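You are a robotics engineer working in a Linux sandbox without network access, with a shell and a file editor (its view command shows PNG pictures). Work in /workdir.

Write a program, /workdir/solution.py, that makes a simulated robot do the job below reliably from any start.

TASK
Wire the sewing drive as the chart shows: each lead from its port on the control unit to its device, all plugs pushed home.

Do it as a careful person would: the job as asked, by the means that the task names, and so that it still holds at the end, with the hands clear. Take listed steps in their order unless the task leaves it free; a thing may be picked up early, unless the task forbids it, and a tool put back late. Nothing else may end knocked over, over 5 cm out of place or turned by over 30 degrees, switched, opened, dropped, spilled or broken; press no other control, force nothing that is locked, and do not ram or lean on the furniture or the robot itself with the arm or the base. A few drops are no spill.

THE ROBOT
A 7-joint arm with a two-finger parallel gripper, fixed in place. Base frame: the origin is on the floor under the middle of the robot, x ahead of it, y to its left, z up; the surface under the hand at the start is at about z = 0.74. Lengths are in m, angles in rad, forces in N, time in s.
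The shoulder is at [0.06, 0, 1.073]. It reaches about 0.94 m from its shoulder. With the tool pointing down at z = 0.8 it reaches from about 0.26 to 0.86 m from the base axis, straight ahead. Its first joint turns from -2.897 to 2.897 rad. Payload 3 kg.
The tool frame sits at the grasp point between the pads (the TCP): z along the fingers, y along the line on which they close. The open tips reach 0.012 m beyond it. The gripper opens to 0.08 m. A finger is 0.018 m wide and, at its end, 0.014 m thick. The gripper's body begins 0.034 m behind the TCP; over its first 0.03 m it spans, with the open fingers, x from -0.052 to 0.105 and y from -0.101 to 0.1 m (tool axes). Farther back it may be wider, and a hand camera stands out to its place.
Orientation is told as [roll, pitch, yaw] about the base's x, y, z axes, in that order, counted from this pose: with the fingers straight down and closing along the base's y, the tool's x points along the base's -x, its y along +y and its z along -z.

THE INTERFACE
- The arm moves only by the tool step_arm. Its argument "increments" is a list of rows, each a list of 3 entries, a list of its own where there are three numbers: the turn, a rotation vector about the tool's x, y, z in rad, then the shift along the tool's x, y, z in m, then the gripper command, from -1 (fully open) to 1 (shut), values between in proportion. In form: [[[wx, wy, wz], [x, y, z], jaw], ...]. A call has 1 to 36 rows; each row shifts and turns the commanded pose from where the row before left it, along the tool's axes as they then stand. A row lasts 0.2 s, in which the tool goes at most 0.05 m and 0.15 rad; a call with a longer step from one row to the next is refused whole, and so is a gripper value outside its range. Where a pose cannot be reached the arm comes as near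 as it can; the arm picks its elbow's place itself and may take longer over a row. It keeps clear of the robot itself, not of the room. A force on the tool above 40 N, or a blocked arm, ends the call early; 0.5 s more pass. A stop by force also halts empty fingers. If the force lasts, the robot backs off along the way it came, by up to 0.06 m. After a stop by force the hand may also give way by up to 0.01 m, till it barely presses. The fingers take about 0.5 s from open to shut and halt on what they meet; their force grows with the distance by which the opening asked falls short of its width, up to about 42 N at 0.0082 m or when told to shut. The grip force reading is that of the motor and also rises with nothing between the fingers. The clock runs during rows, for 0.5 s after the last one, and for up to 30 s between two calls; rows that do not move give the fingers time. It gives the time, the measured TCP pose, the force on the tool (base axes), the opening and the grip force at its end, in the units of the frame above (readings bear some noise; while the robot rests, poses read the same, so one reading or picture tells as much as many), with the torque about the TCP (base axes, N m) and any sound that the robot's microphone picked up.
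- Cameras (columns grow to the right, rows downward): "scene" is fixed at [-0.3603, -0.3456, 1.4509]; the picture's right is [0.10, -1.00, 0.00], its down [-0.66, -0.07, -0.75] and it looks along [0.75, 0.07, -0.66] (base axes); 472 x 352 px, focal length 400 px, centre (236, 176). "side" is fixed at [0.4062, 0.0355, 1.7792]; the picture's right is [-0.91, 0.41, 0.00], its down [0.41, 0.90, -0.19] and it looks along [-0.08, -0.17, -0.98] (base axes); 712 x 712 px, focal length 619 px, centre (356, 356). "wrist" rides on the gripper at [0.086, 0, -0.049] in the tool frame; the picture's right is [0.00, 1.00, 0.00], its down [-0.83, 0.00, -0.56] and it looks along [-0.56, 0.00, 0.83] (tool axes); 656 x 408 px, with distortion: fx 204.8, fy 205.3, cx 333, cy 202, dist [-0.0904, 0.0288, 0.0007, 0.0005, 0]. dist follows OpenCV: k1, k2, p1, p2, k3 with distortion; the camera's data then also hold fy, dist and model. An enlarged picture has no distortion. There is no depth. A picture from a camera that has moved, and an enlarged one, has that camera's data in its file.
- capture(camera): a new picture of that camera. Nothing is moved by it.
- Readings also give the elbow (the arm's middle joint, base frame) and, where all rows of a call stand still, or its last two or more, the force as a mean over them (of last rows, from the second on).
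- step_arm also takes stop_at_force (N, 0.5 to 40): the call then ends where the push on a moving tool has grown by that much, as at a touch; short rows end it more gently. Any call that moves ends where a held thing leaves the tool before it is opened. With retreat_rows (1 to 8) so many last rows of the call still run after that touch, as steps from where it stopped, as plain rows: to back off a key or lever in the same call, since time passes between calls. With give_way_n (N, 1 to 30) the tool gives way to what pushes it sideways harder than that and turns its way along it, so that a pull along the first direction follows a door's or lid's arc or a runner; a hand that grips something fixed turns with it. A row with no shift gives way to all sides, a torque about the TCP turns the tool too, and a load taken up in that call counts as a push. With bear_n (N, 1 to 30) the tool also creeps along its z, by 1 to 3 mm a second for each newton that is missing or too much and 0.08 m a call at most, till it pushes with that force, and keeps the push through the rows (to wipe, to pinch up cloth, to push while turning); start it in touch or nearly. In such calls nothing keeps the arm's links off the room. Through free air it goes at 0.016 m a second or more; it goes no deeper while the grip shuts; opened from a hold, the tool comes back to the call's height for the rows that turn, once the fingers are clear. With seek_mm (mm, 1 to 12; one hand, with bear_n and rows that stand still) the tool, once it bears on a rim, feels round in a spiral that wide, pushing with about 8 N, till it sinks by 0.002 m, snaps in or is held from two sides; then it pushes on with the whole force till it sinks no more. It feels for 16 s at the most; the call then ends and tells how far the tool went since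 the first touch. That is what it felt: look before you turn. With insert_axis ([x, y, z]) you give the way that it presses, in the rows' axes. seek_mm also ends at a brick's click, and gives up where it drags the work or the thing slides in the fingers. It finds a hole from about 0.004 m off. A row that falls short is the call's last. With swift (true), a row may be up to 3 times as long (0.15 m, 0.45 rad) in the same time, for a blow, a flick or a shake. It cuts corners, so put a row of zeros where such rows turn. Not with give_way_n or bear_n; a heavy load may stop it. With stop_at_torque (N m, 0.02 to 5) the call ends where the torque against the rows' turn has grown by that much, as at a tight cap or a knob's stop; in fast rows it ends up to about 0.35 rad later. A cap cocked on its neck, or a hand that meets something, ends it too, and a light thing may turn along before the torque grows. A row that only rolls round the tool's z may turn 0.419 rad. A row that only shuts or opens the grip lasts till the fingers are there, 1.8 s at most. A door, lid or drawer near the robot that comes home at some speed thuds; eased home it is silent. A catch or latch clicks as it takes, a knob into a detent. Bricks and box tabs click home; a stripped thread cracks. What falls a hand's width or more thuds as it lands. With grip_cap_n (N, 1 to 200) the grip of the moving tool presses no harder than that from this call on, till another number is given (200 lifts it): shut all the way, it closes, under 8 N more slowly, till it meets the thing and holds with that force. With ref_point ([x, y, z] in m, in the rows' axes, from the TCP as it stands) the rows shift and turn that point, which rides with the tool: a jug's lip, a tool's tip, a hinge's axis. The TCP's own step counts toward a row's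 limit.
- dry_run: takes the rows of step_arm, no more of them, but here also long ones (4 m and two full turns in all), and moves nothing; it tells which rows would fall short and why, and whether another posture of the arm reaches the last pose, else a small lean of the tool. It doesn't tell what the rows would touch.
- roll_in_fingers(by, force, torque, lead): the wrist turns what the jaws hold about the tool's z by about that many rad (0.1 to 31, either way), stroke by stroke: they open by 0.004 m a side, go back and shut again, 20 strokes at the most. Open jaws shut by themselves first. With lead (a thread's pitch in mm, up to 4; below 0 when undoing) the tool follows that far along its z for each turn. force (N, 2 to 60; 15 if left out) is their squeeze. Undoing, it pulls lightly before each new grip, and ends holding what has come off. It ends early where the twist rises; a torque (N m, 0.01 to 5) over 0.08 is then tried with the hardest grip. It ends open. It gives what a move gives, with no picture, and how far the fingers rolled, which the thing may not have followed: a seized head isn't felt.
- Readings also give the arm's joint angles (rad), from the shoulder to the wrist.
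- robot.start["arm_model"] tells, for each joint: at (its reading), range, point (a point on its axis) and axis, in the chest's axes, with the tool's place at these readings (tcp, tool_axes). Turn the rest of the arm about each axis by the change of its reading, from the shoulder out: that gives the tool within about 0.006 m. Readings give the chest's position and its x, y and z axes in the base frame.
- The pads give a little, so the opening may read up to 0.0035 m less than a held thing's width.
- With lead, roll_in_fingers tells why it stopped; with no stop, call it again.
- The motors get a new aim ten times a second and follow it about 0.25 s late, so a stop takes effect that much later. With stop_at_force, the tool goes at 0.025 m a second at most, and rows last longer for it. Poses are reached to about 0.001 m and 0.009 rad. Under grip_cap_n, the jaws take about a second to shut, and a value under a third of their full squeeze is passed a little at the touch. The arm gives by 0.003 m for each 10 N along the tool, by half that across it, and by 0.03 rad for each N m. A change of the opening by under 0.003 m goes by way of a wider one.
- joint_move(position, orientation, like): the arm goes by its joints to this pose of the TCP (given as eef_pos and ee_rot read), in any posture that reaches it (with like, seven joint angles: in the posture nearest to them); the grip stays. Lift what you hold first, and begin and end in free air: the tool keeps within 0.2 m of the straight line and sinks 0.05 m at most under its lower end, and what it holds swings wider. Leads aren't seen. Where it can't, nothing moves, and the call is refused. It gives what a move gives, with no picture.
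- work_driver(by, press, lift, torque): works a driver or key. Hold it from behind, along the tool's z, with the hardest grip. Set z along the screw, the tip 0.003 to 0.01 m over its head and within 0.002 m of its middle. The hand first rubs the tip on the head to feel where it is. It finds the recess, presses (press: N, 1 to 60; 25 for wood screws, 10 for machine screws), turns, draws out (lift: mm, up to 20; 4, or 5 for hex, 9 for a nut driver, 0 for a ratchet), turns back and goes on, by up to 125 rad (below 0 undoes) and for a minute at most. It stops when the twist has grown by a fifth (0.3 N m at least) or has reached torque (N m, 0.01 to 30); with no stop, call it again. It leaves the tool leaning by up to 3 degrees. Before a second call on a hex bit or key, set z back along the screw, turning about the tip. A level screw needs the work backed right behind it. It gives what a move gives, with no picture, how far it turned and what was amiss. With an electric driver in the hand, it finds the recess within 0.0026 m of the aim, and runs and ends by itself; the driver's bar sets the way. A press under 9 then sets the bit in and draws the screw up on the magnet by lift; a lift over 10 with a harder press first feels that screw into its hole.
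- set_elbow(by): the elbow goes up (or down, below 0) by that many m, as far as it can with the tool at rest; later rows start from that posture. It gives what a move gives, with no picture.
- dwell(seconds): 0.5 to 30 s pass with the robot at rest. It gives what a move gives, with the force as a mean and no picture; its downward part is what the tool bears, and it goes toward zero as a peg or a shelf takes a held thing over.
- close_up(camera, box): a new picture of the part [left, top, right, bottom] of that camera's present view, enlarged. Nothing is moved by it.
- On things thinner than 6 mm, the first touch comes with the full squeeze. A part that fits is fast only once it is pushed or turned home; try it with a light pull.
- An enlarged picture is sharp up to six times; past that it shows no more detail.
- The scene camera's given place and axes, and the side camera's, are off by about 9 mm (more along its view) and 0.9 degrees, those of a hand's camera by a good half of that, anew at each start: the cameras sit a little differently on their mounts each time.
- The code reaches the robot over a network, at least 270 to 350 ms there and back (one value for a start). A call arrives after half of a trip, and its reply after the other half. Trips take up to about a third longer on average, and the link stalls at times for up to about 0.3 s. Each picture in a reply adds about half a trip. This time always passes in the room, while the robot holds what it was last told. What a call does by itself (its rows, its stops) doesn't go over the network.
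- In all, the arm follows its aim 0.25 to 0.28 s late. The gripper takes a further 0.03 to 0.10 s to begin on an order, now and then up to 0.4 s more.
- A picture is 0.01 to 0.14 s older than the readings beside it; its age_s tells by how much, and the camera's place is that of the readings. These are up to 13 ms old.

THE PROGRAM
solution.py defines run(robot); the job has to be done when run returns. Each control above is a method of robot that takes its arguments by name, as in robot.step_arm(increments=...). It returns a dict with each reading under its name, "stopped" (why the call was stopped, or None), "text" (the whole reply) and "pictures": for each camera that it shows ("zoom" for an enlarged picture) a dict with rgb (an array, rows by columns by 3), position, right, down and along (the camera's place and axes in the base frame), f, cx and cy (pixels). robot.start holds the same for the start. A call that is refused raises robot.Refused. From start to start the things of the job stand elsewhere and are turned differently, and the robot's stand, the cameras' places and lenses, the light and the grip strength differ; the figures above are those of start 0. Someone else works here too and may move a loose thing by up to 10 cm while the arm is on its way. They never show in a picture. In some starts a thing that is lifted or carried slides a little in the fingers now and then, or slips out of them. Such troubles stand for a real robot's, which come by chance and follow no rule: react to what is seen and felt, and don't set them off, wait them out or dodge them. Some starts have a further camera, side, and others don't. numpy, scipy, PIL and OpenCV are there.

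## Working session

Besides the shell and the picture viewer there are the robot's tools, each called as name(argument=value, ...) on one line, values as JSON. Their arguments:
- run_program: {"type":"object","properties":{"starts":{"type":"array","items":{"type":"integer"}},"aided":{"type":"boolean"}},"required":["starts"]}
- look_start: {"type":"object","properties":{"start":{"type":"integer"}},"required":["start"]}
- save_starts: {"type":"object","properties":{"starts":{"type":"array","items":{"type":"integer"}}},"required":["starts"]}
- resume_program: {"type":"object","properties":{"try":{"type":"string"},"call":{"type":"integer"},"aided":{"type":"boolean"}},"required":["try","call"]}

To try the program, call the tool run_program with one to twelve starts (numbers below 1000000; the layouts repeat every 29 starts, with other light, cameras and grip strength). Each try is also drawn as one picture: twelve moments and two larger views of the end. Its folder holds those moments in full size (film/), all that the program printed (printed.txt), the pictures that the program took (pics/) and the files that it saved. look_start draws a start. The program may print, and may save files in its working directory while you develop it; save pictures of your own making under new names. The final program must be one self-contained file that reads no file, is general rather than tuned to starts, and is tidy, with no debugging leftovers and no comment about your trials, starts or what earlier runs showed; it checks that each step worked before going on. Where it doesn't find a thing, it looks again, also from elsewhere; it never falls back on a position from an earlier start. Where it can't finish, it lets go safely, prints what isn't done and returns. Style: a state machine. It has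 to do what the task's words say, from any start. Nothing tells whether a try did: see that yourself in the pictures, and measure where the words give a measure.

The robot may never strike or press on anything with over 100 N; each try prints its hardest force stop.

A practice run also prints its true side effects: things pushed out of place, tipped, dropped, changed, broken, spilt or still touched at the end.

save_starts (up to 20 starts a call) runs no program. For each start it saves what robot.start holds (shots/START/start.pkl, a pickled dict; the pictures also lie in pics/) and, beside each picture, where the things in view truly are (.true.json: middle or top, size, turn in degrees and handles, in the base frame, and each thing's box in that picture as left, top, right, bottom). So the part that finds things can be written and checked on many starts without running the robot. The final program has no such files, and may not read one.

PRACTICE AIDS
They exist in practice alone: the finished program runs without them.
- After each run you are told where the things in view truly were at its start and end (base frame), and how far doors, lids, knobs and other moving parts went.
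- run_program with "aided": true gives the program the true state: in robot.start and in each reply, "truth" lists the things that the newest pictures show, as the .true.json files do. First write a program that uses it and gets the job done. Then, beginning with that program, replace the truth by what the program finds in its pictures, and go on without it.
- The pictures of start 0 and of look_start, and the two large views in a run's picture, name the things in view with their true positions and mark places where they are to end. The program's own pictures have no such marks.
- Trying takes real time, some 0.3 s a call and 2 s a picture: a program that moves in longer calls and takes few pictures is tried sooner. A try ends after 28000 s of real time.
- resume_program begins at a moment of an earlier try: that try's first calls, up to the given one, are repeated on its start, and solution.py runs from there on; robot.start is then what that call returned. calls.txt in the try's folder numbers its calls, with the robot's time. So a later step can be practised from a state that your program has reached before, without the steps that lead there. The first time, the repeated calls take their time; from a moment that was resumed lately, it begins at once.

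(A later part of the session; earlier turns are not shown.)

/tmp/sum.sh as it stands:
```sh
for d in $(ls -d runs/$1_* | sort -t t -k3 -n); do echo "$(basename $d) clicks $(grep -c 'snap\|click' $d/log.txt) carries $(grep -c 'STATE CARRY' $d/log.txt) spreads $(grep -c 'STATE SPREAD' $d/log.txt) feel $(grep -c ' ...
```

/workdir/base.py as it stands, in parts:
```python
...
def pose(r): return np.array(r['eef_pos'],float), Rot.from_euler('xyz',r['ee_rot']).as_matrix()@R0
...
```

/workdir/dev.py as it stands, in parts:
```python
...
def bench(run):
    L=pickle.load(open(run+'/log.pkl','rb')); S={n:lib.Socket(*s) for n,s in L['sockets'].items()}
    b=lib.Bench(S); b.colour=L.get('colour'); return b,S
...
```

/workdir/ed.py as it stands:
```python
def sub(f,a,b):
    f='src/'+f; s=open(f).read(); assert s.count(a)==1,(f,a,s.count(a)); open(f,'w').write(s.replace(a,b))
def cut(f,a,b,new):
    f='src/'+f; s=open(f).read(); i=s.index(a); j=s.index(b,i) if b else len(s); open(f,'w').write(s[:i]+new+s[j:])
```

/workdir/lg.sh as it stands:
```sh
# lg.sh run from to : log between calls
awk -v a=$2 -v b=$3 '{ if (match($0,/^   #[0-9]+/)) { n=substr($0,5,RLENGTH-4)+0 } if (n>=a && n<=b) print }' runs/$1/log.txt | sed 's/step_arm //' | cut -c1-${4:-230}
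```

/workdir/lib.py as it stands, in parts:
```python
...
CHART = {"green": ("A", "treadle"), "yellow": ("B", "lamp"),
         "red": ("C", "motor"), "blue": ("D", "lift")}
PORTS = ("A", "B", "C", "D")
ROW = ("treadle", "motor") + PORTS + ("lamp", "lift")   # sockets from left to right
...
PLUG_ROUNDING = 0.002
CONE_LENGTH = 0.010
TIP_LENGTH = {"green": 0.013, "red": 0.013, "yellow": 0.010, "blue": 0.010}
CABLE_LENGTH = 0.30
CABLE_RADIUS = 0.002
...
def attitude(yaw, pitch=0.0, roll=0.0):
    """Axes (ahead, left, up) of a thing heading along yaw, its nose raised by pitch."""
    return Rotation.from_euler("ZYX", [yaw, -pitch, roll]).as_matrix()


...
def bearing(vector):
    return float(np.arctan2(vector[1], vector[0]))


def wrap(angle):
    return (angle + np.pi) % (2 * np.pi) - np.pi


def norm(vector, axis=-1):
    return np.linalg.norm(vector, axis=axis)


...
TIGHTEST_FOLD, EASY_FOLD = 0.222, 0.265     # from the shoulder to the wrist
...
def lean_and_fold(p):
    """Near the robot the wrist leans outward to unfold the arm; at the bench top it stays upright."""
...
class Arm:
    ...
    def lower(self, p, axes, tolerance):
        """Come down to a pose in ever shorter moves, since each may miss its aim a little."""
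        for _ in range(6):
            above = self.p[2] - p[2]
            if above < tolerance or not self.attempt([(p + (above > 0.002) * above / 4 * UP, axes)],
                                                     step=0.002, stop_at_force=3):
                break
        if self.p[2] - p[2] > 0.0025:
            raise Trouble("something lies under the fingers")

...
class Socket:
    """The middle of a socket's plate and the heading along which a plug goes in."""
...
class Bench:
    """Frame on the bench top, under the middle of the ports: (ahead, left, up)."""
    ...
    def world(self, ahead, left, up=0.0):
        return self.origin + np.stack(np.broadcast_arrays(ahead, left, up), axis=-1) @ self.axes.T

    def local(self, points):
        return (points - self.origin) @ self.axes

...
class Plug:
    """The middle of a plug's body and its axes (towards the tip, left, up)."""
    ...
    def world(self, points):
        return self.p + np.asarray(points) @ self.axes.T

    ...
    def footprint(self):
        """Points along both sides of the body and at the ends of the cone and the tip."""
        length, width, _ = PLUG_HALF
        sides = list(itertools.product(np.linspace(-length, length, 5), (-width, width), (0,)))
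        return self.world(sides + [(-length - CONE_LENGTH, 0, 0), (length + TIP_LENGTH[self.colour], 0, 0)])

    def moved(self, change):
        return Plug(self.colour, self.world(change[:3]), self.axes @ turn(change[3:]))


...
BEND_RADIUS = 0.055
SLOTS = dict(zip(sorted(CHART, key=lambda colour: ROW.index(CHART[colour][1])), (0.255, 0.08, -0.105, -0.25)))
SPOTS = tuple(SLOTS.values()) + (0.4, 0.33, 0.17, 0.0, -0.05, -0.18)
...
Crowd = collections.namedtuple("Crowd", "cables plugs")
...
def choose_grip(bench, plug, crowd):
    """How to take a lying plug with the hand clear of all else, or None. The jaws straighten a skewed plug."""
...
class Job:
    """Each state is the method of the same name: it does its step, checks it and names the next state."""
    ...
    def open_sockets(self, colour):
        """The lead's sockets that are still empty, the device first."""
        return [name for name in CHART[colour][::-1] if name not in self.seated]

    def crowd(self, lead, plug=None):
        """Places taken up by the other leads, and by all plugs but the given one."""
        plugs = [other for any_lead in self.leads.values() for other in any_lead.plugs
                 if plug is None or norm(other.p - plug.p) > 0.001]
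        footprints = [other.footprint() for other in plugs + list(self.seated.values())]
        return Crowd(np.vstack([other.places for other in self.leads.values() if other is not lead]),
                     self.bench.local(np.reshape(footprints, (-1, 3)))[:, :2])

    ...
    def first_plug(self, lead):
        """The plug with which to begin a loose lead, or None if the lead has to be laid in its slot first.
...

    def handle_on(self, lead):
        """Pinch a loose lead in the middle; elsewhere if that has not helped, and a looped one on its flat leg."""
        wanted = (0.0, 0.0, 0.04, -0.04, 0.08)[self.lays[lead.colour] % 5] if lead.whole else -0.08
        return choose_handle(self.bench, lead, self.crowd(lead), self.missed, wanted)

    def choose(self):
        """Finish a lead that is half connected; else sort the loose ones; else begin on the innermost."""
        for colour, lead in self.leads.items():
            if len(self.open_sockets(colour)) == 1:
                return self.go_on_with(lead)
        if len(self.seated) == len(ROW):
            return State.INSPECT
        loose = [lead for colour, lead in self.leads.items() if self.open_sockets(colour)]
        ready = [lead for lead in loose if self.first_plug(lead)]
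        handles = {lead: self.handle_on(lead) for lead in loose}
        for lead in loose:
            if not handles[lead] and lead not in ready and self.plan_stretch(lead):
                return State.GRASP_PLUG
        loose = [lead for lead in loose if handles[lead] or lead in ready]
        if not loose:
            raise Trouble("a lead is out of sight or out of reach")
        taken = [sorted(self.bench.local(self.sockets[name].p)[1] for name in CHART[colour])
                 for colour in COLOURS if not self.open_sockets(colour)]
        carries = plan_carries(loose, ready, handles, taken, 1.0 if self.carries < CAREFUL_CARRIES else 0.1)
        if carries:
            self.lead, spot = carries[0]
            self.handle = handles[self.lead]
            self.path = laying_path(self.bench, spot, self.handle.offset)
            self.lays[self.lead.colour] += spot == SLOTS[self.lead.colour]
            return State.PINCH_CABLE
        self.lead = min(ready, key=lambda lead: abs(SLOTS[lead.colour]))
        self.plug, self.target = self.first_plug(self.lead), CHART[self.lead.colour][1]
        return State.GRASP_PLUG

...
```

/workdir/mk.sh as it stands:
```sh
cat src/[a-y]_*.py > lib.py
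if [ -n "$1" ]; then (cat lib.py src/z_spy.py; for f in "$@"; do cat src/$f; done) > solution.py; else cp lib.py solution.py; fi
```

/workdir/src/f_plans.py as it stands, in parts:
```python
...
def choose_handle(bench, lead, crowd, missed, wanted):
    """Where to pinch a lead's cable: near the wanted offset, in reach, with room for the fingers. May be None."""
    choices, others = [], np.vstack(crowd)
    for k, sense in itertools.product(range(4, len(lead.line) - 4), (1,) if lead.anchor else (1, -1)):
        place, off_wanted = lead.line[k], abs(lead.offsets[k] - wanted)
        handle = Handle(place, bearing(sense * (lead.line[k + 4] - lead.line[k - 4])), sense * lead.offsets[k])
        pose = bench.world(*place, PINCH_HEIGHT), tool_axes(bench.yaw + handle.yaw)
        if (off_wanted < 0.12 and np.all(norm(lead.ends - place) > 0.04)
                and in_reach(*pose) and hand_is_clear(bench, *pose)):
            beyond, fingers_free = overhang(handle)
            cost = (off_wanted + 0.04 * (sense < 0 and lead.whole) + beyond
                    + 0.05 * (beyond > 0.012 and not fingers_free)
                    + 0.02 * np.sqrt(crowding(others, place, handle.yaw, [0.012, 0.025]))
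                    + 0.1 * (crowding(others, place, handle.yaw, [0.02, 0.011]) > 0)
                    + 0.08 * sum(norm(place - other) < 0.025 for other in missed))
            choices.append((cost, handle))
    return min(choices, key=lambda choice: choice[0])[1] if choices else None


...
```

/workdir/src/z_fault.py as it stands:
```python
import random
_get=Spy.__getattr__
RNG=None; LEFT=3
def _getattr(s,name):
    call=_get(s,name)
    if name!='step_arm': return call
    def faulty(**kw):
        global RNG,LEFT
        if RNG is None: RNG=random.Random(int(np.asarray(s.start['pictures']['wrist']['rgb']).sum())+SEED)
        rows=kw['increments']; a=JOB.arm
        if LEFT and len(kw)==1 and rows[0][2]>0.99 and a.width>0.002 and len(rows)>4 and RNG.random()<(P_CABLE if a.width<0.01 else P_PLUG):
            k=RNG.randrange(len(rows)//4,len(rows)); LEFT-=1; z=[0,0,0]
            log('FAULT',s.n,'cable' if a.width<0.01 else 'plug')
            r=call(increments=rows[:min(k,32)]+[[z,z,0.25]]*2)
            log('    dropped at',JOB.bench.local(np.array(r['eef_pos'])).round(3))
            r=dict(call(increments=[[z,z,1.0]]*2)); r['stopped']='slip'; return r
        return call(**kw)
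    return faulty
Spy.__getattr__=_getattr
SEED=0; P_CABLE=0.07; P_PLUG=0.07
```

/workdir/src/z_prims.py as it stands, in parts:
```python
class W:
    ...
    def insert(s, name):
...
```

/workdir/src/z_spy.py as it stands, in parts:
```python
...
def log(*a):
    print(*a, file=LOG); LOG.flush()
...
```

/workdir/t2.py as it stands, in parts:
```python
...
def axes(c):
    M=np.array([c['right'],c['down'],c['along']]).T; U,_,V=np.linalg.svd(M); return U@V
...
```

```bash
cd /workdir; cat > /tmp/gr.py <<'EOF'
import sys,re,glob; sys.path.insert(0,'/workdir')
import numpy as np, lib
from lib import *
U=dict(treadle=.275,motor=.175,A=.066,B=.022,C=-.022,D=-.066,lamp=-.16,lift=-.265)
S={n:Socket([0.55,u,0.776],0) for n,u in U.items()}
b=Bench(S); lib.in_reach=lambda *a:True
import collections
res=collections.defaultdict(list)
for f in sorted(glob.glob('/workdir/runs/03[245]_*/log.txt')):
    L=open(f).read().split('\n'); seated=[]; leads={}
    for i,l in enumerate(L):
        w=l.split()
        if w[:1]==['lead']: leads[w[1]]=eval(l[l.index('['):l.index(' bend')])
        if w[:1]==['take'] and w[2]!='None':
            n,u=[float(x) for x in re.findall(r'-?\d+\.',l)[:2]]
            p=min(leads[w[1]],key=lambda q:abs(q[0]-n)+abs(q[1]-u))
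            nxt=next(x for x in L[i+2:] if x.startswith('STATE') or x.startswith('TROUBLE'))
            bad='under the' in nxt
            plug=Plug(w[1],b.world(p[0]/1e3,p[1]/1e3,0.008),attitude(np.radians(p[2])))
            for back in (0,0.01,0.015,0.02,0.025):
                pts=[Plug('red',S[s].p-[0.016+k,0,0],np.eye(3)).footprint() for s in seated for k in (0,back)]
                g=choose_grip(b,plug,Crowd(np.zeros((0,2)),b.local(np.reshape(pts,(-1,3)))[:,:2]))
                res[back].append((bad,g is None,f.split('/')[3][9:],w[1],p, g and round(wrap(bearing(-g.axes[:,0])-plug.yaw),2)))
            if not nxt.startswith('TROUBLE') and w[2] not in seated: seated.append(w[2])
for back,r in res.items():
    print(back,'bad',sum(x[0] for x in r),'bad rejected',sum(x[0] and x[1] for x in r),'good',sum(not x[0] for x in r),'good rejected',sum((not x[0]) and x[1] for x in r))
print([x[2:] for x in res[0.02] if x[0]!=x[1]])
EOF
python3 /tmp/gr.py
```

```text
0 bad 8 bad rejected 0 good 286 good rejected 0
0.01 bad 8 bad rejected 4 good 286 good rejected 0
0.015 bad 8 bad rejected 6 good 286 good rejected 0
0.02 bad 8 bad rejected 7 good 286 good rejected 3
0.025 bad 8 bad rejected 7 good 286 good rejected 8
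[('207', 'green', (-65, 202, 24), None), ('213', 'yellow', (-154, -145, 94), 0.0), ('219', 'blue', (-64, -193, -25), None), ('271', 'blue', (-70, -192, -35), None)]
```

```bash
cd /workdir; cp -r src /tmp/src_035; cat > /tmp/t3.py <<'EOF'
from ed import *
sub('a_geometry.py','CONE_LENGTH = 0.010\n','CONE_LENGTH = 0.010\nSTIFF_LENGTH = 0.020                                    # so far behind the cone, a push on the cable tilts the plug\n')
sub('f_plans.py','(0.255, 0.08, -0.105, -0.25)','(0.265, 0.08, -0.105, -0.26)')
cut('g_job.py','    def crowd(self, lead, plug=None):','    def handle_on(self, lead):','''    def crowd(self, lead, plug=None, absent=()):
        """Places taken up by the other leads but the absent ones, and by their plugs but the given one."""
        present = [other for other in self.leads.values() if other not in absent]
        plugs = [other for any_lead in present for other in any_lead.plugs
                 if plug is None or norm(other.p - plug.p) > 0.001]
        plugs += [other.moved([-back, 0, 0, 0, 0, 0]) for other in self.seated.values() for back in (0, STIFF_LENGTH)]
        return Crowd(np.vstack([np.zeros((0, 2))] + [other.places for other in present if other is not lead]),
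                     self.bench.local(np.reshape([other.footprint() for other in plugs], (-1, 3)))[:, :2])

    def can_take(self, lead, plug, most_turned, absent=()):
        return (lead.colour not in self.awkward and abs(wrap(plug.yaw - self.bench.yaw)) < most_turned
                and choose_grip(self.bench, plug, self.crowd(lead, plug, absent)) is not None)

    def first_end(self, lead, absent=()):
        """The plug and socket with which to begin a loose lead, or None if it has to be laid in its slot first.

        Each plug goes to the socket on its side, by choice first to the device. Each carry curls a
        lead, so less is asked of one that has been laid out before."""
        lays = self.lays[lead.colour]
        if not len(lead.line) or abs(lead.places[:, 1].mean() - SLOTS[lead.colour]) > 0.045 + 0.01 * lays:
            return None
        ends = sorted(zip(lead.plugs, sorted(CHART[lead.colour], key=ROW.index)), key=lambda end: end[1] in PORTS)
        if lays >= 2:
            return next((end for end in ends if self.can_take(lead, end[0], 2.0, absent)), None)
        if lead.whole and len(ends) == 2 and all(self.can_take(lead, plug, 1.0, absent) for plug, _ in ends[:2 - lays]):
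            return ends[0]
        return None

    def ready_leads(self, loose, movable):
        """The loose leads that may stay as they lie.

        Of two that are in each other's way, the one stays that has been laid more often, or else more tidily."""
        def claim(lead):
            stray = np.abs(lead.places[:, 1] - SLOTS[lead.colour]).max(initial=0)
            return lead in movable, -self.lays[lead.colour], stray

        ready = []
        for lead in sorted(loose, key=claim):
            absent = [other for other in movable if other not in ready + [lead]]
            if all(self.first_end(other, absent) for other in ready + [lead]):
                ready.append(lead)
        return ready

''')
sub('g_job.py','''        ready = [lead for lead in loose if self.first_plug(lead)]
        handles = {lead: self.handle_on(lead) for lead in loose}
''','''        handles = {lead: self.handle_on(lead) for lead in loose}
        ready = self.ready_leads(loose, [lead for lead in loose if handles[lead]])
''')
sub('g_job.py','self.plug, self.target = self.first_plug(self.lead), CHART[self.lead.colour][1]','self.plug, self.target = self.first_end(self.lead)')
sub('g_job.py','''        """The lead's sockets that are still empty, the device first."""
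        return [name for name in CHART[colour][::-1] if name not in self.seated]''','''        return [name for name in CHART[colour] if name not in self.seated]''')
EOF
cat ed.py; PYTHONPATH=. python3 /tmp/t3.py; sh mk.sh; awk 'length>120 {print FILENAME": "FNR": "length}' lib.py; grep -n 'first_plug\|def handle_on' src/*.py; sed -n '/def ready_leads/,/def plan_stretch/p' src/g_job.py | tail -42 | head -14
```

```text
def sub(f,a,b):
    f='src/'+f; s=open(f).read(); assert s.count(a)==1,(f,a,s.count(a)); open(f,'w').write(s.replace(a,b))
def cut(f,a,b,new):
    f='src/'+f; s=open(f).read(); i=s.index(a); j=s.index(b,i) if b else len(s); open(f,'w').write(s[:i]+new+s[j:])
src/g_job.py:218:    def handle_on(self, lead):
src/z_x3.py:18:        if r is State.GRASP_PLUG and len(s.seated)==0 and all(s.first_plug(l) and l.whole for l in s.leads.values()): print('READY',s.carries); return State.DONE
        ready = []
        for lead in sorted(loose, key=claim):
            absent = [other for other in movable if other not in ready + [lead]]
            if all(self.first_end(other, absent) for other in ready + [lead]):
                ready.append(lead)
        return ready

    def handle_on(self, lead):
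        """Pinch a loose lead in the middle; elsewhere if that has not helped, and a looped one on its flat leg."""
        wanted = (0.0, 0.0, 0.04, -0.04, 0.08)[self.lays[lead.colour] % 5] if lead.whole else -0.08
        return choose_handle(self.bench, lead, self.crowd(lead), self.missed, wanted)

    def choose(self):
        """Finish a lead that is half connected; else sort the loose ones; else begin on the innermost."""
```

```bash
cd /workdir; cat > src/z_x4.py <<'EOF'
_first=Job.first_end
def first_end(s,lead,absent=()):
    r=_first(s,lead,absent)
    if r and s.bench.yaw>0 and len(lead.plugs)==2 and r[1] not in PORTS:
        other=[p for p in lead.plugs if p is not r[0]][0]
        if s.can_take(lead,other,2.0,absent): return other,CHART[lead.colour][0]
    return r
Job.first_end=first_end
EOF
sh mk.sh z_dev5.py z_x4.py; python3 - <<'EOF'
for s in range(290,350):
    if s%29 in (0,8,10,21,24,25): print(s,s%29,end='; ')
EOF
```

```text
290 0; 298 8; 300 10; 311 21; 314 24; 315 25; 319 0; 327 8; 329 10; 340 21; 343 24; 344 25; 348 0; 
```

run_program(starts=[290,298,300,311,314,315,329,242,291,294,302,308], aided=true)

```text
start 290: the program ran to its end; ended at 654 s after 369 calls; force stops 0; side effects: none; picture: runs/036_start290/film.png
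truly, at the start (base frame, m): green lead middle [0.211, -0.243, 0.743]; green plug middle [0.317, -0.207, 0.748], turned -106.0 degrees; green plug middle [0.281, -0.331, 0.748], turned -106.0 degrees; yellow lead middle [0.423, -0.004, 0.743]; yellow plug middle [0.53, -0.038, 0.748], turned -144.0 degrees; yellow plug middle [0.425, -0.115, 0.748], turned -144.0 degrees; red lead middle [0.037, -0.31, 0.741]; red plug middle [0.143, -0.274, 0.748], turned -106.0 degrees; red plug middle [0.107, -0.399, 0.748], turned -106.0 degrees; blue lead middle [0.367, -0.049, 0.744]; blue plug middle [0.469, -0.097, 0.748], turned -150.0 degrees; blue plug middle [0.354, -0.16, 0.748], turned -151.0 degrees; pink footbed middle [0.057, -0.516, 0.762], turned -135.0 degrees; heel strap middle [0.145, -0.626, 0.771], turned -135.0 degrees; cork midsole middle [-0.007, -0.58, 0.766], turned -135.0 degrees
truly, at the end (base frame, m): green lead middle [0.471, -0.089, 0.768]; green plug middle [0.601, -0.071, 0.776], turned -134.0 degrees; green plug middle [0.453, -0.219, 0.777], turned -135.0 degrees; yellow lead middle [0.298, -0.254, 0.765]; yellow plug middle [0.421, -0.249, 0.776], turned -135.0 degrees; yellow plug middle [0.293, -0.377, 0.776], turned -135.0 degrees; red lead middle [0.403, -0.153, 0.763]; red plug middle [0.531, -0.142, 0.776], turned -134.0 degrees; red plug middle [0.391, -0.281, 0.776], turned -135.0 degrees; blue lead middle [0.232, -0.324, 0.767]; blue plug middle [0.359, -0.311, 0.776], turned -135.0 degrees; blue plug middle [0.218, -0.452, 0.776], turned -135.0 degrees; pink footbed middle [0.057, -0.516, 0.762], turned -135.0 degrees; heel strap middle [0.145, -0.626, 0.771], turned -135.0 degrees; cork midsole middle [-0.007, -0.58, 0.766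], turned -135.0 degrees; sole board middle [-0.007, -0.58, 0.75], turned -135.0 degrees
END 8 0 369

start 298: the program ran to its end; ended at 720 s after 410 calls; force stops 0; side effects: none; picture: runs/036_start298/film.png
truly, at the start (base frame, m): green lead middle [0.203, -0.249, 0.745]; green plug middle [0.302, -0.252, 0.748], turned -137.0 degrees; green plug middle [0.247, -0.362, 0.748], turned -129.0 degrees; yellow lead middle [0.394, -0.014, 0.743]; yellow plug middle [0.495, -0.062, 0.748], turned -151.0 degrees; yellow plug middle [0.381, -0.125, 0.748], turned -151.0 degrees; red lead middle [0.018, -0.482, 0.743]; red plug middle [0.131, -0.493, 0.748], turned -130.0 degrees; red plug middle [0.047, -0.592, 0.748], turned -130.0 degrees; blue lead middle [0.214, -0.256, 0.743]; blue plug middle [0.294, -0.333, 0.748], turned -169.0 degrees; blue plug middle [0.163, -0.358, 0.748], turned -173.0 degrees; wiring chart middle [0.566, -0.567, 0.873], turned -141.0 degrees
truly, at the end (base frame, m): green lead middle [0.366, -0.196, 0.773]; green plug middle [0.347, -0.325, 0.776], turned 45.0 degrees; green plug middle [0.495, -0.177, 0.776], turned 45.0 degrees; yellow lead middle [0.193, -0.36, 0.764]; yellow plug middle [0.315, -0.355, 0.776], turned -135.0 degrees; yellow plug middle [0.186, -0.483, 0.776], turned -135.0 degrees; red lead middle [0.297, -0.259, 0.763]; red plug middle [0.424, -0.248, 0.776], turned -134.0 degrees; red plug middle [0.285, -0.387, 0.776], turned -135.0 degrees; blue lead middle [0.126, -0.431, 0.766]; blue plug middle [0.253, -0.417, 0.776], turned -135.0 degrees; blue plug middle [0.112, -0.558, 0.776], turned -135.0 degrees; pink footbed middle [-0.049, -0.622, 0.762], turned -135.0 degrees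; heel strap middle [0.039, -0.732, 0.771], turned -135.0 degrees; cork midsole middle [-0.113, -0.686, 0.766], turned -135.0 degrees; sole board middle [-0.113, -0.686, 0.75], turned -135.0 degrees
END 8 0 410

start 300: the program ran to its end; ended at 764 s after 423 calls; force stops 2, the hardest at 40 N; side effects: none; picture: runs/036_start300/film.png
truly, at the start (base frame, m): green lead middle [0.235, -0.248, 0.745]; green plug middle [0.345, -0.28, 0.748], turned -141.0 degrees; green plug middle [0.238, -0.362, 0.748], turned -141.0 degrees; yellow lead middle [0.382, 0.036, 0.742]; yellow plug middle [0.49, 0.011, 0.748], turned -139.0 degrees; yellow plug middle [0.392, -0.075, 0.748], turned -139.0 degrees; red lead middle [0.054, -0.325, 0.743]; red plug middle [0.158, -0.37, 0.748], turned -148.0 degrees; red plug middle [0.047, -0.438, 0.748], turned -148.0 degrees; blue lead middle [0.276, -0.224, 0.743]; blue plug middle [0.387, -0.234, 0.748], turned -132.0 degrees; blue plug middle [0.301, -0.332, 0.748], turned -131.0 degrees; pink footbed middle [0.021, -0.551, 0.762], turned -135.0 degrees; heel strap middle [0.109, -0.661, 0.771], turned -135.0 degrees; cork midsole middle [-0.043, -0.615, 0.766], turned -135.0 degrees; sole board middle [-0.043, -0.615, 0.75], turned -135.0 degrees
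truly, at the end (base frame, m): green lead middle [0.437, -0.125, 0.765]; green plug middle [0.566, -0.107, 0.776], turned -135.0 degrees; green plug middle [0.418, -0.254, 0.776], turned -135.0 degrees; yellow lead middle [0.264, -0.289, 0.764]; yellow plug middle [0.386, -0.284, 0.776], turned -135.0 degrees; yellow plug middle [0.257, -0.413, 0.776], turned -135.0 degrees; red lead middle [0.368, -0.19, 0.761]; red plug middle [0.495, -0.177, 0.776], turned -135.0 degrees; red plug middle [0.356, -0.317, 0.776], turned -135.0 degrees; blue lead middle [0.196, -0.36, 0.766]; blue plug middle [0.324, -0.346, 0.776], turned -135.0 degrees; blue plug middle [0.183, -0.487, 0.776], turned -135.0 degrees; pink footbed middle [0.021, -0.551, 0.762], turned -135.0 degrees; heel strap middle [0.109, -0.661, 0.771], turned -135.0 degrees; cork midsole middle [-0.043, -0.615, 0.766], turned -135.0 degrees; sole board middle [-0.043, -0.615, 0.75], turned -135.0 degrees
T 108 PINCH_CABLE a move was cut short
END 8 1 423

start 311: the program ran to its end; ended at 814 s after 421 calls; force stops 0; side effects: none; picture: runs/036_start311/film.png
truly, at the start (base frame, m): green lead middle [0.275, -0.149, 0.745]; green plug middle [0.348, -0.242, 0.748], turned -173.0 degrees; green plug middle [0.222, -0.24, 0.748], turned -169.0 degrees; yellow lead middle [0.394, -0.05, 0.743]; yellow plug middle [0.497, -0.009, 0.748], turned -104.0 degrees; yellow plug middle [0.466, -0.135, 0.748], turned -104.0 degrees; red lead middle [0.081, -0.267, 0.742]; red plug middle [0.17, -0.336, 0.748], turned -163.0 degrees; red plug middle [0.046, -0.375, 0.748], turned -163.0 degrees; blue lead middle [0.277, -0.163, 0.743]; blue plug middle [0.39, -0.169, 0.748],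 turned -131.0 degrees; blue plug middle [0.299, -0.274, 0.748], turned -131.0 degrees; wiring chart middle [0.476, -0.636, 0.873], turned -135.0 degrees
truly, at the end (base frame, m): green lead middle [0.403, -0.161, 0.762]; green plug middle [0.531, -0.142, 0.776], turned -135.0 degrees; green plug middle [0.383, -0.29, 0.776], turned -135.0 degrees; yellow lead middle [0.228, -0.325, 0.764]; yellow plug middle [0.35, -0.319, 0.776], turned -135.0 degrees; yellow plug middle [0.222, -0.448, 0.776], turned -135.0 degrees; red lead middle [0.334, -0.226, 0.76]; red plug middle [0.46, -0.213, 0.776], turned -135.0 degrees; red plug middle [0.32, -0.352, 0.776], turned -135.0 degrees; blue lead middle [0.163, -0.395, 0.766]; blue plug middle [0.288, -0.382, 0.776], turned -135.0 degrees; blue plug middle [0.147, -0.522, 0.776], turned -135.0 degrees; pink footbed middle [-0.014, -0.587, 0.762], turned -135.0 degrees; heel strap middle [0.074, -0.696, 0.771], turned -135.0 degrees; cork midsole middle [-0.078, -0.651, 0.766], turned -135.0 degrees; sole board middle [-0.078, -0.651, 0.75], turned -135.0 degrees
END 8 0 421

start 314: the program ran to its end; ended at 787 s after 437 calls; force stops 0; side effects: none; picture: runs/036_start314/film.png
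truly, at the start (base frame, m): green lead middle [0.196, -0.195, 0.745]; green plug middle [0.301, -0.239, 0.748], turned -146.0 degrees; green plug middle [0.192, -0.307, 0.748], turned -147.0 degrees; yellow lead middle [0.378, -0.041, 0.743]; yellow plug middle [0.484, -0.077, 0.748], turned -144.0 degrees; yellow plug middle [0.378, -0.153, 0.748], turned -144.0 degrees; red lead middle [0.021, -0.378, 0.743]; red plug middle [0.134, -0.375, 0.748], turned -123.0 degrees; red plug middle [0.062, -0.484, 0.748], turned -123.0 degrees; blue lead middle [0.223, -0.184, 0.743]; blue plug middle [0.328, -0.205, 0.748], turned -139.0 degrees; blue plug middle [0.237, -0.299, 0.748], turned -140.0 degrees; wiring chart middle [0.583, -0.539, 0.873], turned -131.0 degrees
truly, at the end (base frame, m): green lead middle [0.366, -0.197, 0.762]; green plug middle [0.495, -0.177, 0.776], turned -135.0 degrees; green plug middle [0.348, -0.325, 0.776], turned -135.0 degrees; yellow lead middle [0.193, -0.36, 0.762]; yellow plug middle [0.315, -0.355, 0.776], turned -135.0 degrees; yellow plug middle [0.187, -0.483, 0.776], turned -135.0 degrees; red lead middle [0.297, -0.26, 0.76]; red plug middle [0.424, -0.248, 0.776], turned -134.0 degrees; red plug middle [0.285, -0.387, 0.776], turned -135.0 degrees; blue lead middle [0.128, -0.431, 0.762]; blue plug middle [0.253, -0.417, 0.776], turned -135.0 degrees; blue plug middle [0.112, -0.558, 0.776], turned -135.0 degrees; pink footbed middle [-0.049, -0.622, 0.762], turned -135.0 degrees; heel strap middle [0.039, -0.732, 0.771], turned -135.0 degrees; cork midsole middle [-0.113, -0.686, 0.766], turned -135.0 degrees; sole board middle [-0.113, -0.686, 0.75], turned -135.0 degrees
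END 8 0 437

start 315: the program ran to its end; ended at 662 s after 367 calls; force stops 0; side effects: none; picture: runs/036_start315/film.png
truly, at the start (base frame, m): green lead middle [0.171, -0.288, 0.743]; green plug middle [0.281, -0.314, 0.748], turned -138.0 degrees; green plug middle [0.185, -0.401, 0.748], turned -138.0 degrees; yellow lead middle [0.373, 0.012, 0.743]; yellow plug middle [0.475, -0.034, 0.748], turned -150.0 degrees; yellow plug middle [0.363, -0.099, 0.748], turned -150.0 degrees; red lead middle [0.108, -0.293, 0.744]; red plug middle [0.204, -0.351, 0.748], turned -157.0 degrees; red plug middle [0.085, -0.404, 0.748], turned -155.0 degrees; blue lead middle [0.307, -0.152, 0.743]; blue plug middle [0.421, -0.168, 0.748], turned -136.0 degrees; blue plug middle [0.327, -0.258, 0.748], turned -136.0 degrees; wiring chart middle [0.504, -0.538, 0.873], turned -151.0 degrees; pink footbed middle [-0.014, -0.587, 0.762], turned -135.0 degrees
truly, at the end (base frame, m): green lead middle [0.401, -0.16, 0.766]; green plug middle [0.53, -0.142, 0.776], turned -135.0 degrees; green plug middle [0.383, -0.289, 0.776], turned -135.0 degrees; yellow lead middle [0.228, -0.325, 0.762]; yellow plug middle [0.35, -0.319, 0.776], turned -135.0 degrees; yellow plug middle [0.222, -0.448, 0.776], turned -135.0 degrees; red lead middle [0.334, -0.224, 0.762]; red plug middle [0.46, -0.212, 0.776], turned -135.0 degrees; red plug middle [0.321, -0.352, 0.776], turned -135.0 degrees; blue lead middle [0.158, -0.399, 0.765]; blue plug middle [0.288, -0.382, 0.776], turned -135.0 degrees; blue plug middle [0.148, -0.522, 0.776], turned -135.0 degrees; pink footbed middle [-0.014, -0.587, 0.762], turned -135.0 degrees; heel strap middle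 [0.074, -0.696, 0.771], turned -135.0 degrees; cork midsole middle [-0.078, -0.651, 0.766], turned -135.0 degrees; sole board middle [-0.078, -0.651, 0.75], turned -135.0 degrees
END 8 0 367

start 329: the program ran to its end; ended at 757 s after 405 calls; force stops 1, the hardest at 40 N; side effects: none; picture: runs/036_start329/film.png
truly, at the start (base frame, m): green lead middle [0.235, -0.248, 0.745]; green plug middle [0.345, -0.28, 0.748], turned -141.0 degrees; green plug middle [0.238, -0.362, 0.748], turned -141.0 degrees; yellow lead middle [0.382, 0.036, 0.742]; yellow plug middle [0.49, 0.011, 0.748], turned -139.0 degrees; yellow plug middle [0.392, -0.075, 0.748], turned -139.0 degrees; red lead middle [0.054, -0.325, 0.743]; red plug middle [0.158, -0.37, 0.748], turned -148.0 degrees; red plug middle [0.047, -0.438, 0.748], turned -148.0 degrees; blue lead middle [0.276, -0.224, 0.743]; blue plug middle [0.387, -0.234, 0.748], turned -132.0 degrees; blue plug middle [0.301, -0.332, 0.748], turned -131.0 degrees
truly, at the end (base frame, m): green lead middle [0.437, -0.125, 0.765]; green plug middle [0.566, -0.106, 0.776], turned -135.0 degrees; green plug middle [0.418, -0.254, 0.776], turned -135.0 degrees; yellow lead middle [0.264, -0.29, 0.761]; yellow plug middle [0.386, -0.284, 0.776], turned -135.0 degrees; yellow plug middle [0.257, -0.413, 0.776], turned -135.0 degrees; red lead middle [0.368, -0.189, 0.761]; red plug middle [0.495, -0.177, 0.776], turned -135.0 degrees; red plug middle [0.356, -0.316, 0.776], turned -135.0 degrees; blue lead middle [0.198, -0.359, 0.763]; blue plug middle [0.324, -0.346, 0.776], turned -135.0 degrees; blue plug middle [0.183, -0.487, 0.776], turned -136.0 degrees; pink footbed middle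 [0.021, -0.551, 0.762], turned -135.0 degrees; heel strap middle [0.109, -0.661, 0.771], turned -135.0 degrees; cork midsole middle [-0.043, -0.615, 0.766], turned -135.0 degrees; sole board middle [-0.043, -0.615, 0.75], turned -135.0 degrees
END 8 0 405

start 242: the program ran to its end; ended at 746 s after 403 calls; force stops 0; side effects: none; picture: runs/036_start242/film.png
truly, at the start (base frame, m): green lead middle [0.235, -0.248, 0.745]; green plug middle [0.345, -0.28, 0.748], turned -141.0 degrees; green plug middle [0.238, -0.362, 0.748], turned -141.0 degrees; yellow lead middle [0.382, 0.036, 0.742]; yellow plug middle [0.49, 0.011, 0.748], turned -139.0 degrees; yellow plug middle [0.392, -0.075, 0.748], turned -139.0 degrees; red lead middle [0.054, -0.325, 0.743]; red plug middle [0.158, -0.37, 0.748], turned -148.0 degrees; red plug middle [0.047, -0.438, 0.748], turned -148.0 degrees; blue lead middle [0.276, -0.224, 0.743]; blue plug middle [0.387, -0.234, 0.748], turned -132.0 degrees; blue plug middle [0.301, -0.332, 0.748], turned -131.0 degrees
truly, at the end (base frame, m): green lead middle [0.437, -0.124, 0.765]; green plug middle [0.566, -0.106, 0.776], turned -135.0 degrees; green plug middle [0.418, -0.254, 0.776], turned -135.0 degrees; yellow lead middle [0.264, -0.289, 0.762]; yellow plug middle [0.386, -0.284, 0.776], turned -135.0 degrees; yellow plug middle [0.257, -0.412, 0.776], turned -136.0 degrees; red lead middle [0.368, -0.189, 0.761]; red plug middle [0.495, -0.177, 0.776], turned -134.0 degrees; red plug middle [0.356, -0.316, 0.776], turned -135.0 degrees; blue lead middle [0.198, -0.36, 0.763]; blue plug middle [0.324, -0.346, 0.776], turned -135.0 degrees; blue plug middle [0.183, -0.487, 0.776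], turned -135.0 degrees; pink footbed middle [0.021, -0.551, 0.762], turned -135.0 degrees; heel strap middle [0.109, -0.661, 0.771], turned -135.0 degrees; cork midsole middle [-0.043, -0.615, 0.766], turned -135.0 degrees; sole board middle [-0.042, -0.615, 0.75], turned -135.0 degrees
END 8 0 403

start 291: the program ran to its end; ended at 713 s after 375 calls; force stops 0; side effects: none; picture: runs/036_start291/film.png
truly, at the start (base frame, m): green lead middle [0.317, 0.207, 0.743]; green plug middle [0.318, 0.32, 0.748], turned -37.0 degrees; green plug middle [0.428, 0.239, 0.748], turned -40.0 degrees; yellow lead middle [0.252, 0.343, 0.743]; yellow plug middle [0.217, 0.445, 0.748], turned -19.0 degrees; yellow plug middle [0.344, 0.413, 0.748], turned -21.0 degrees; red lead middle [0.48, 0.067, 0.743]; red plug middle [0.554, 0.152, 0.748], turned -77.0 degrees; red plug middle [0.585, 0.026, 0.748], turned -76.0 degrees; blue lead middle [0.267, 0.343, 0.744]; blue plug middle [0.296, 0.455, 0.748], turned -48.0 degrees; blue plug middle [0.374, 0.349, 0.748], turned -47.0 degrees; pink footbed middle [0.693, 0.021, 0.762], turned -45.0 degrees; cork midsole middle [0.757, -0.043, 0.766], turned -45.0 degrees; sole board middle [0.757, -0.042, 0.75], turned -45.0 degrees; heel strap middle [0.802, 0.109, 0.771], turned -45.0 degrees
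truly, at the end (base frame, m): green lead middle [0.266, 0.438, 0.763]; green plug middle [0.248, 0.566, 0.776], turned -45.0 degrees; green plug middle [0.395, 0.418, 0.776], turned -45.0 degrees; yellow lead middle [0.431, 0.264, 0.76]; yellow plug middle [0.426, 0.386, 0.776], turned -45.0 degrees; yellow plug middle [0.554, 0.257, 0.776], turned -45.0 degrees; red lead middle [0.331, 0.369, 0.759]; red plug middle [0.319, 0.495, 0.776], turned -45.0 degrees; red plug middle [0.458, 0.356, 0.776], turned -45.0 degrees; blue lead middle [0.503, 0.196, 0.763]; blue plug middle [0.488, 0.324, 0.776], turned -45.0 degrees; blue plug middle [0.628, 0.183, 0.776], turned -45.0 degrees; pink footbed middle [0.693, 0.021, 0.762], turned -45.0 degrees; heel strap middle [0.802, 0.109, 0.771], turned -45.0 degrees; cork midsole middle [0.757, -0.043, 0.766], turned -45.0 degrees; sole board middle [0.757, -0.042, 0.75], turned -45.0 degrees
END 8 0 375

start 294: the program ran to its end; ended at 658 s after 372 calls; force stops 0; side effects: none; picture: runs/036_start294/film.png
truly, at the start (base frame, m): green lead middle [0.221, 0.25, 0.743]; green plug middle [0.294, 0.329, 0.748], turned -80.0 degrees; green plug middle [0.329, 0.213, 0.748], turned -76.0 degrees; yellow lead middle [0.096, 0.372, 0.745]; yellow plug middle [0.092, 0.482, 0.748], turned -33.0 degrees; yellow plug middle [0.202, 0.413, 0.748], turned -35.0 degrees; red lead middle [0.418, 0.052, 0.743]; red plug middle [0.373, 0.155, 0.748], turned -12.0 degrees; red plug middle [0.501, 0.129, 0.748], turned -12.0 degrees; blue lead middle [0.148, 0.346, 0.744]; blue plug middle [0.168, 0.462, 0.748], turned -38.0 degrees; blue plug middle [0.24, 0.372, 0.748], turned -31.0 degrees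; wiring chart middle [0.556, 0.583, 0.873], turned -48.0 degrees
truly, at the end (base frame, m): green lead middle [0.16, 0.472, 0.767]; green plug middle [0.142, 0.602, 0.776], turned -45.0 degrees; green plug middle [0.289, 0.454, 0.776], turned -45.0 degrees; yellow lead middle [0.324, 0.299, 0.764]; yellow plug middle [0.319, 0.421, 0.776], turned -45.0 degrees; yellow plug middle [0.448, 0.293, 0.776], turned -45.0 degrees; red lead middle [0.224, 0.403, 0.763]; red plug middle [0.213, 0.531, 0.776], turned -45.0 degrees; red plug middle [0.352, 0.391, 0.776], turned -45.0 degrees; blue lead middle [0.395, 0.232, 0.766]; blue plug middle [0.382, 0.359, 0.776], turned -45.0 degrees; blue plug middle [0.522, 0.218, 0.776], turned -45.0 degrees; pink footbed middle [0.587, 0.057, 0.762], turned -45.0 degrees; heel strap middle [0.696, 0.145, 0.771], turned -45.0 degrees; cork midsole middle [0.651, -0.007, 0.766], turned -45.0 degrees; sole board middle [0.651, -0.007, 0.75], turned -45.0 degrees
END 8 0 372

start 302: the program ran to its end; ended at 731 s after 406 calls; force stops 0; side effects: none; picture: runs/036_start302/film.png
truly, at the start (base frame, m): green lead middle [0.3, 0.17, 0.743]; green plug middle [0.312, 0.283, 0.748], turned -41.0 degrees; green plug middle [0.41, 0.197, 0.748], turned -41.0 degrees; yellow lead middle [0.1, 0.455, 0.743]; yellow plug middle [0.075, 0.563, 0.748], turned -23.0 degrees; yellow plug middle [0.195, 0.514, 0.748], turned -23.0 degrees; red lead middle [0.437, 0.043, 0.743]; red plug middle [0.462, 0.153, 0.748], turned -47.0 degrees; red plug middle [0.55, 0.057, 0.748], turned -47.0 degrees; blue lead middle [0.196, 0.362, 0.743]; blue plug middle [0.232, 0.468, 0.748], turned -55.0 degrees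; blue plug middle [0.307, 0.362, 0.748], turned -55.0 degrees; wiring chart middle [0.6, 0.537, 0.873], turned -64.0 degrees
truly, at the end (base frame, m): green lead middle [0.195, 0.437, 0.765]; green plug middle [0.177, 0.566, 0.776], turned -45.0 degrees; green plug middle [0.325, 0.418, 0.776], turned -45.0 degrees; yellow lead middle [0.36, 0.263, 0.764]; yellow plug middle [0.355, 0.386, 0.776], turned -45.0 degrees; yellow plug middle [0.483, 0.257, 0.776], turned -45.0 degrees; red lead middle [0.26, 0.368, 0.761]; red plug middle [0.248, 0.495, 0.776], turned -45.0 degrees; red plug middle [0.387, 0.356, 0.776], turned -45.0 degrees; blue lead middle [0.43, 0.197, 0.766]; blue plug middle [0.417, 0.324, 0.776], turned -45.0 degrees; blue plug middle [0.558, 0.183, 0.776], turned -45.0 degrees; pink footbed middle [0.622, 0.021, 0.762], turned -45.0 degrees; heel strap middle [0.732, 0.109, 0.771], turned -45.0 degrees; cork midsole middle [0.686, -0.043, 0.766], turned -45.0 degrees; sole board middle [0.686, -0.042, 0.75], turned -45.0 degrees
END 8 0 406

start 308: the program ran to its end; ended at 588 s after 334 calls; force stops 0; side effects: none; picture: runs/036_start308/film.png
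truly, at the start (base frame, m): green lead middle [0.406, 0.155, 0.743]; green plug middle [0.437, 0.264, 0.748], turned -51.0 degrees; green plug middle [0.519, 0.163, 0.748], turned -51.0 degrees; yellow lead middle [0.238, 0.287, 0.744]; yellow plug middle [0.255, 0.397, 0.748], turned -44.0 degrees; yellow plug middle [0.348, 0.306, 0.748], turned -45.0 degrees; red lead middle [0.551, -0.004, 0.743]; red plug middle [0.558, 0.108, 0.748], turned -39.0 degrees; red plug middle [0.66, 0.027, 0.748], turned -39.0 degrees; blue lead middle [0.316, 0.293, 0.743]; blue plug middle [0.32, 0.405, 0.748], turned -38.0 degrees; blue plug middle [0.423, 0.325, 0.748], turned -38.0 degrees; pink footbed middle [0.728, -0.014, 0.762], turned -45.0 degrees
truly, at the end (base frame, m): green lead middle [0.301, 0.401, 0.766]; green plug middle [0.283, 0.531, 0.776], turned -45.0 degrees; green plug middle [0.431, 0.383, 0.776], turned -45.0 degrees; yellow lead middle [0.466, 0.228, 0.764]; yellow plug middle [0.461, 0.35, 0.776], turned -45.0 degrees; yellow plug middle [0.589, 0.222, 0.776], turned -45.0 degrees; red lead middle [0.366, 0.332, 0.763]; red plug middle [0.354, 0.46, 0.776], turned -45.0 degrees; red plug middle [0.493, 0.321, 0.776], turned -45.0 degrees; blue lead middle [0.536, 0.161, 0.767]; blue plug middle [0.523, 0.288, 0.776], turned -45.0 degrees; blue plug middle [0.664, 0.147, 0.776], turned -45.0 degrees; pink footbed middle [0.728, -0.014, 0.762], turned -45.0 degrees; heel strap middle [0.838, 0.074, 0.771], turned -45.0 degrees; cork midsole middle [0.792, -0.078, 0.766], turned -45.0 degrees; sole board middle [0.792, -0.078, 0.75], turned -45.0 degrees
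END 8 0 334
```

```bash
cd /workdir; sh /tmp/sum.sh 036 | grep start | cut -c1-100; sh lg.sh 036_start300 100 112 260 | sed "s/'stops so far[^']*'//" | cut -c1-215; echo; n=$(grep -m1 'stops so far' runs/036_start329/log.txt | sed 's/ *#\([0-9]*\).*/\1/'); sh lg.sh 036_start329 $((n-7)) $((n+1)) 260 | sed "s/'stops so far[^']*'//"| cut -c1-215
```

```text
036_start242 clicks 8 carries 8 spreads 0 feel 0 leant 0 refused 0 END 8 troubles 0 calls 403
036_start290 clicks 8 carries 6 spreads 0 feel 4 leant 0 refused 0 END 8 troubles 0 calls 369
036_start291 clicks 8 carries 7 spreads 0 feel 0 leant 0 refused 0 END 8 troubles 0 calls 375
036_start294 clicks 8 carries 6 spreads 0 feel 0 leant 0 refused 0 END 8 troubles 0 calls 372
036_start298 clicks 8 carries 7 spreads 1 feel 0 leant 0 refused 0 END 8 troubles 0 calls 410
036_start300 clicks 8 carries 9 spreads 0 feel 3 leant 0 refused 0 END 8 troubles 1 calls 423
036_start302 clicks 8 carries 8 spreads 0 feel 1 leant 0 refused 0 END 8 troubles 0 calls 406
036_start308 clicks 8 carries 5 spreads 0 feel 1 leant 0 refused 0 END 8 troubles 0 calls 334
036_start311 clicks 8 carries 9 spreads 1 feel 0 leant 0 refused 0 END 8 troubles 0 calls 421
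036_start314 clicks 8 carries 8 spreads 2 feel 0 leant 0 refused 0 END 8 troubles 0 calls 437
036_start315 clicks 8 carries 6 spreads 0 feel 2 leant 0 refused 0 END 8 troubles 0 calls 367
036_start329 clicks 8 carries 7 spreads 1 feel 1 leant 0 refused 0 END 8 troubles 0 calls 405
   #100 joint_move t=200.6 p=[0.2253, -0.2271, 0.9095] q=[-0.68, -0.37, -0.29, 2.88, -0.13, 0.92, -2.13] F=[0.0, -0.4, 0.2] w=0.0801 
   #101 t=202.4 p=[0.2249, -0.2277, 0.7989] q=[-0.61, 0.07, -0.32, 2.88, 0.06, 0.5, -2.28] F=[-0.6, 0.0, 0.5] w=0.0378 
   #102 close_up wrist
   #103 t=204.5 p=[0.2259, -0.2259, 0.7732] q=[-0.61, 0.18, -0.28, 2.88, 0.16, 0.38, -2.34] F=[0.2, 0.3, 0.1] w=0.0177 
   #104 t=206.9 p=[0.2257, -0.2284, 0.7588] q=[-1.05, 0.27, 0.22, 2.99, 0.42, -0.13, -2.56] F=[-0.1, 0.9, -0.5] w=0.0177 
   #105 t=208.3 p=[0.2257, -0.2267, 0.7549] q=[-1.06, 0.29, 0.22, 2.99, 0.42, -0.15, -2.55] F=[0.4, -0.4, 0.3] w=0.0177 
   #106 t=209.7 p=[0.2267, -0.2273, 0.7523] q=[-1.02, 0.3, 0.2, 2.98, 0.43, -0.15, -2.55] F=[-0.6, -0.1, 0.3] w=0.0177 ["stopped in row 1: the force on the tool changed by as much as was asked; the commanded pose no
   #107 t=211.2 p=[0.227, -0.2269, 0.7557] q=[-1.03, 0.29, 0.21, 2.99, 0.43, -0.14, -2.55] F=[-0.3, 0.1, 2.5] w=0.007 ['mean force: [0.19, 0.73, 2.92]', , 'stopped in row 1: the force on the tool passed its limit at
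   #108 t=213.0 p=[0.2263, -0.2273, 0.7529] q=[-1.03, 0.3, 0.21, 2.98, 0.43, -0.15, -2.55] F=[-0.2, -0.2, -0.1] w=0.007 [, 'stopped in row 1: the force on the tool passed its limit at 40 N (the readings are from aft
TROUBLE PINCH_CABLE a move was cut short
STATE RECOVER 108
   #109 t=214.4 p=[0.2263, -0.2274, 0.7525] q=[-1.03, 0.3, 0.21, 2.98, 0.43, -0.15, -2.55] F=[-0.2, 0.5, 0.1] w=0.0235 ['mean force: [-0.22, 0.17, 0.68]', ]
   #110 t=216.1 p=[0.2271, -0.2276, 0.7826] q=[-0.48, 0.15, -0.4, 2.86, 0.17, 0.45, -2.35] F=[-0.5, 0.0, -0.1] w=0.0235 []
   #111 t=218.5 p=[0.2277, -0.2274, 0.9204] q=[-0.55, -0.43, -0.43, 2.87, -0.21, 0.96, -2.05] F=[-0.5, 0.7, 0.3] w=0.08 []
STATE SURVEY 111
   #112 joint_move t=222.4 p=[0.3627, -0.2227, 1.085] q=[-0.6, -0.31, -0.05, 2.33, 0.03, 1.48, 0.13] F=[-1.0, -0.3, -0.4] w=0.08 []

   #119 joint_move t=265.5 p=[0.1357, -0.2709, 0.9095] q=[-0.98, -0.37, -0.35, 2.87, -0.15, 0.93, -2.62] F=[-0.8, -0.6, 0.0] w=0.0801 
   #120 t=267.4 p=[0.1369, -0.2714, 0.7999] q=[-0.89, 0.07, -0.39, 2.88, 0.07, 0.51, -2.79] F=[0.3, 0.3, 0.3] w=0.045 
   #121 close_up wrist
   #122 t=269.7 p=[0.1346, -0.2723, 0.772] q=[-0.91, 0.19, -0.33, 2.87, 0.2, 0.38, -2.88] F=[1.2, -0.2, 0.0] w=0.0179 
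   #123 t=272.2 p=[0.1337, -0.2699, 0.7578] q=[-1.42, 0.28, 0.24, 2.99, 0.49, -0.14, -3.11] F=[0.4, -0.5, -0.2] w=0.0179 
   #124 t=273.8 p=[0.136, -0.2706, 0.7542] q=[-1.42, 0.3, 0.25, 2.98, 0.49, -0.15, -3.1] F=[0.2, 0.3, 1.1] w=0.0179 
   #125 t=275.1 p=[0.1356, -0.2722, 0.7526] q=[-1.39, 0.31, 0.22, 2.98, 0.49, -0.16, -3.11] F=[-0.5, 0.5, 0.7] w=0.0179 
   #126 t=278.1 p=[0.135, -0.2708, 0.7528] q=[-1.4, 0.3, 0.23, 2.98, 0.49, -0.15, -3.11] F=[0.2, 0.1, 0.4] w=0.0179 ['mean force: [-0.45, 2.62, 7.38]', , 'stopped in row 1: the force on the tool passed its limit at 
   #127 t=279.7 p=[0.1349, -0.2711, 0.7536] q=[-1.4, 0.3, 0.23, 2.98, 0.49, -0.15, -3.11] F=[-0.7, -0.1, 0.6] w=0.0032 []
```

```bash
cd /workdir; cat > /tmp/pin.py <<'EOF'
import sys,re,glob; sys.path.insert(0,'/workdir')
import numpy as np, lib
R=[]
for f in sorted(glob.glob('/workdir/runs/03[1-9]_*/log.txt')):
    L=open(f).read().split('\n')
    for i,l in enumerate(L):
        if l.startswith('STATE PINCH'):
            j=next(k for k in range(i+1,len(L)) if L[k].startswith(('STATE','END')))
            calls=[x for x in L[i:j] if 'step_arm' in x]
            k=next((k for k,x in enumerate(calls) if 'mean force' in x),None)
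            if k is None: continue
            p=np.array(eval(re.search(r'p=(\[.*?\])',calls[k-1])[1])); q=eval(re.search(r'q=(\[.*?\])',calls[k-1])[1])
            stop=any('passed its limit' in x for x in calls); touch=any('changed by as' in x for x in calls)
            h=re.search(r'handle \[ *(\S+)',L[i-1])
            R.append((lib.lean_and_fold(np.r_[p[:2],0.7534])[1],p[2]-0.7534,q[3],q[5],stop,touch,float(h[1]) if h else 0,'missed' in L[j-1]))
R=np.array(R,float); R=R[R[:,6]>-0.255]
for lo,hi in ((0,.2235),(.2235,.226),(.226,.23),(.23,.235),(.235,.245),(.245,.27),(.27,.33),(.33,2)):
    r=R[(R[:,0]>=lo)&(R[:,0]<hi)]
    if len(r): print(lo,hi,len(r),'dz %.2f±%.2f min %.1f'%(r[:,1].mean()*1e3,r[:,1].std()*1e3,r[:,1].min()*1e3),'q4 %.2f q6 %.2f'%(r[:,2].mean(),r[:,3].mean()),'stops',r[:,4].sum(),'touch',r[:,5].sum(),'missed',r[:,7].sum())
print(np.round(R[R[:,4]>0][:,:4]*[1,1e3,1,1],3))
EOF
python3 /tmp/pin.py
```

```text
0 0.2235 85 dz -0.05±0.45 min -1.1 q4 2.99 q6 -0.15 stops 3.0 touch 2.0 missed 0.0
0.2235 0.226 10 dz 0.21±0.36 min -0.5 q4 2.98 q6 -0.15 stops 0.0 touch 0.0 missed 0.0
0.226 0.23 13 dz -0.10±0.32 min -0.6 q4 2.97 q6 -0.14 stops 0.0 touch 0.0 missed 0.0
0.23 0.235 17 dz 0.28±0.75 min -0.9 q4 2.96 q6 -0.12 stops 0.0 touch 3.0 missed 1.0
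0.235 0.245 12 dz -0.11±0.38 min -0.7 q4 2.93 q6 -0.10 stops 0.0 touch 0.0 missed 0.0
0.245 0.27 47 dz 0.08±0.74 min -1.1 q4 2.88 q6 -0.06 stops 0.0 touch 5.0 missed 0.0
0.27 0.33 103 dz -0.13±0.48 min -1.2 q4 2.77 q6 0.03 stops 0.0 touch 3.0 missed 0.0
0.33 2 114 dz -0.04±0.45 min -1.0 q4 2.44 q6 0.23 stops 0.0 touch 1.0 missed 0.0
[[ 0.222 -0.1    2.99  -0.15 ]
 [ 0.223 -1.1    2.98  -0.15 ]
 [ 0.223 -0.8    2.98  -0.16 ]]
```

```bash
cd /workdir; cat > /tmp/t4.py <<'EOF'
from ed import *
sub('f_plans.py','''                    + 0.05 * (beyond > 0.012 and not fingers_free)
''','''                    + 0.05 * (beyond > 0.012 and not fingers_free)
                    + 0.02 * (lean_and_fold(pose[0])[1] < TIGHTEST_FOLD + 0.003)
''')
EOF
PYTHONPATH=. python3 /tmp/t4.py; sh mk.sh z_dev5.py z_fault.py
```

```text
(no output)
```

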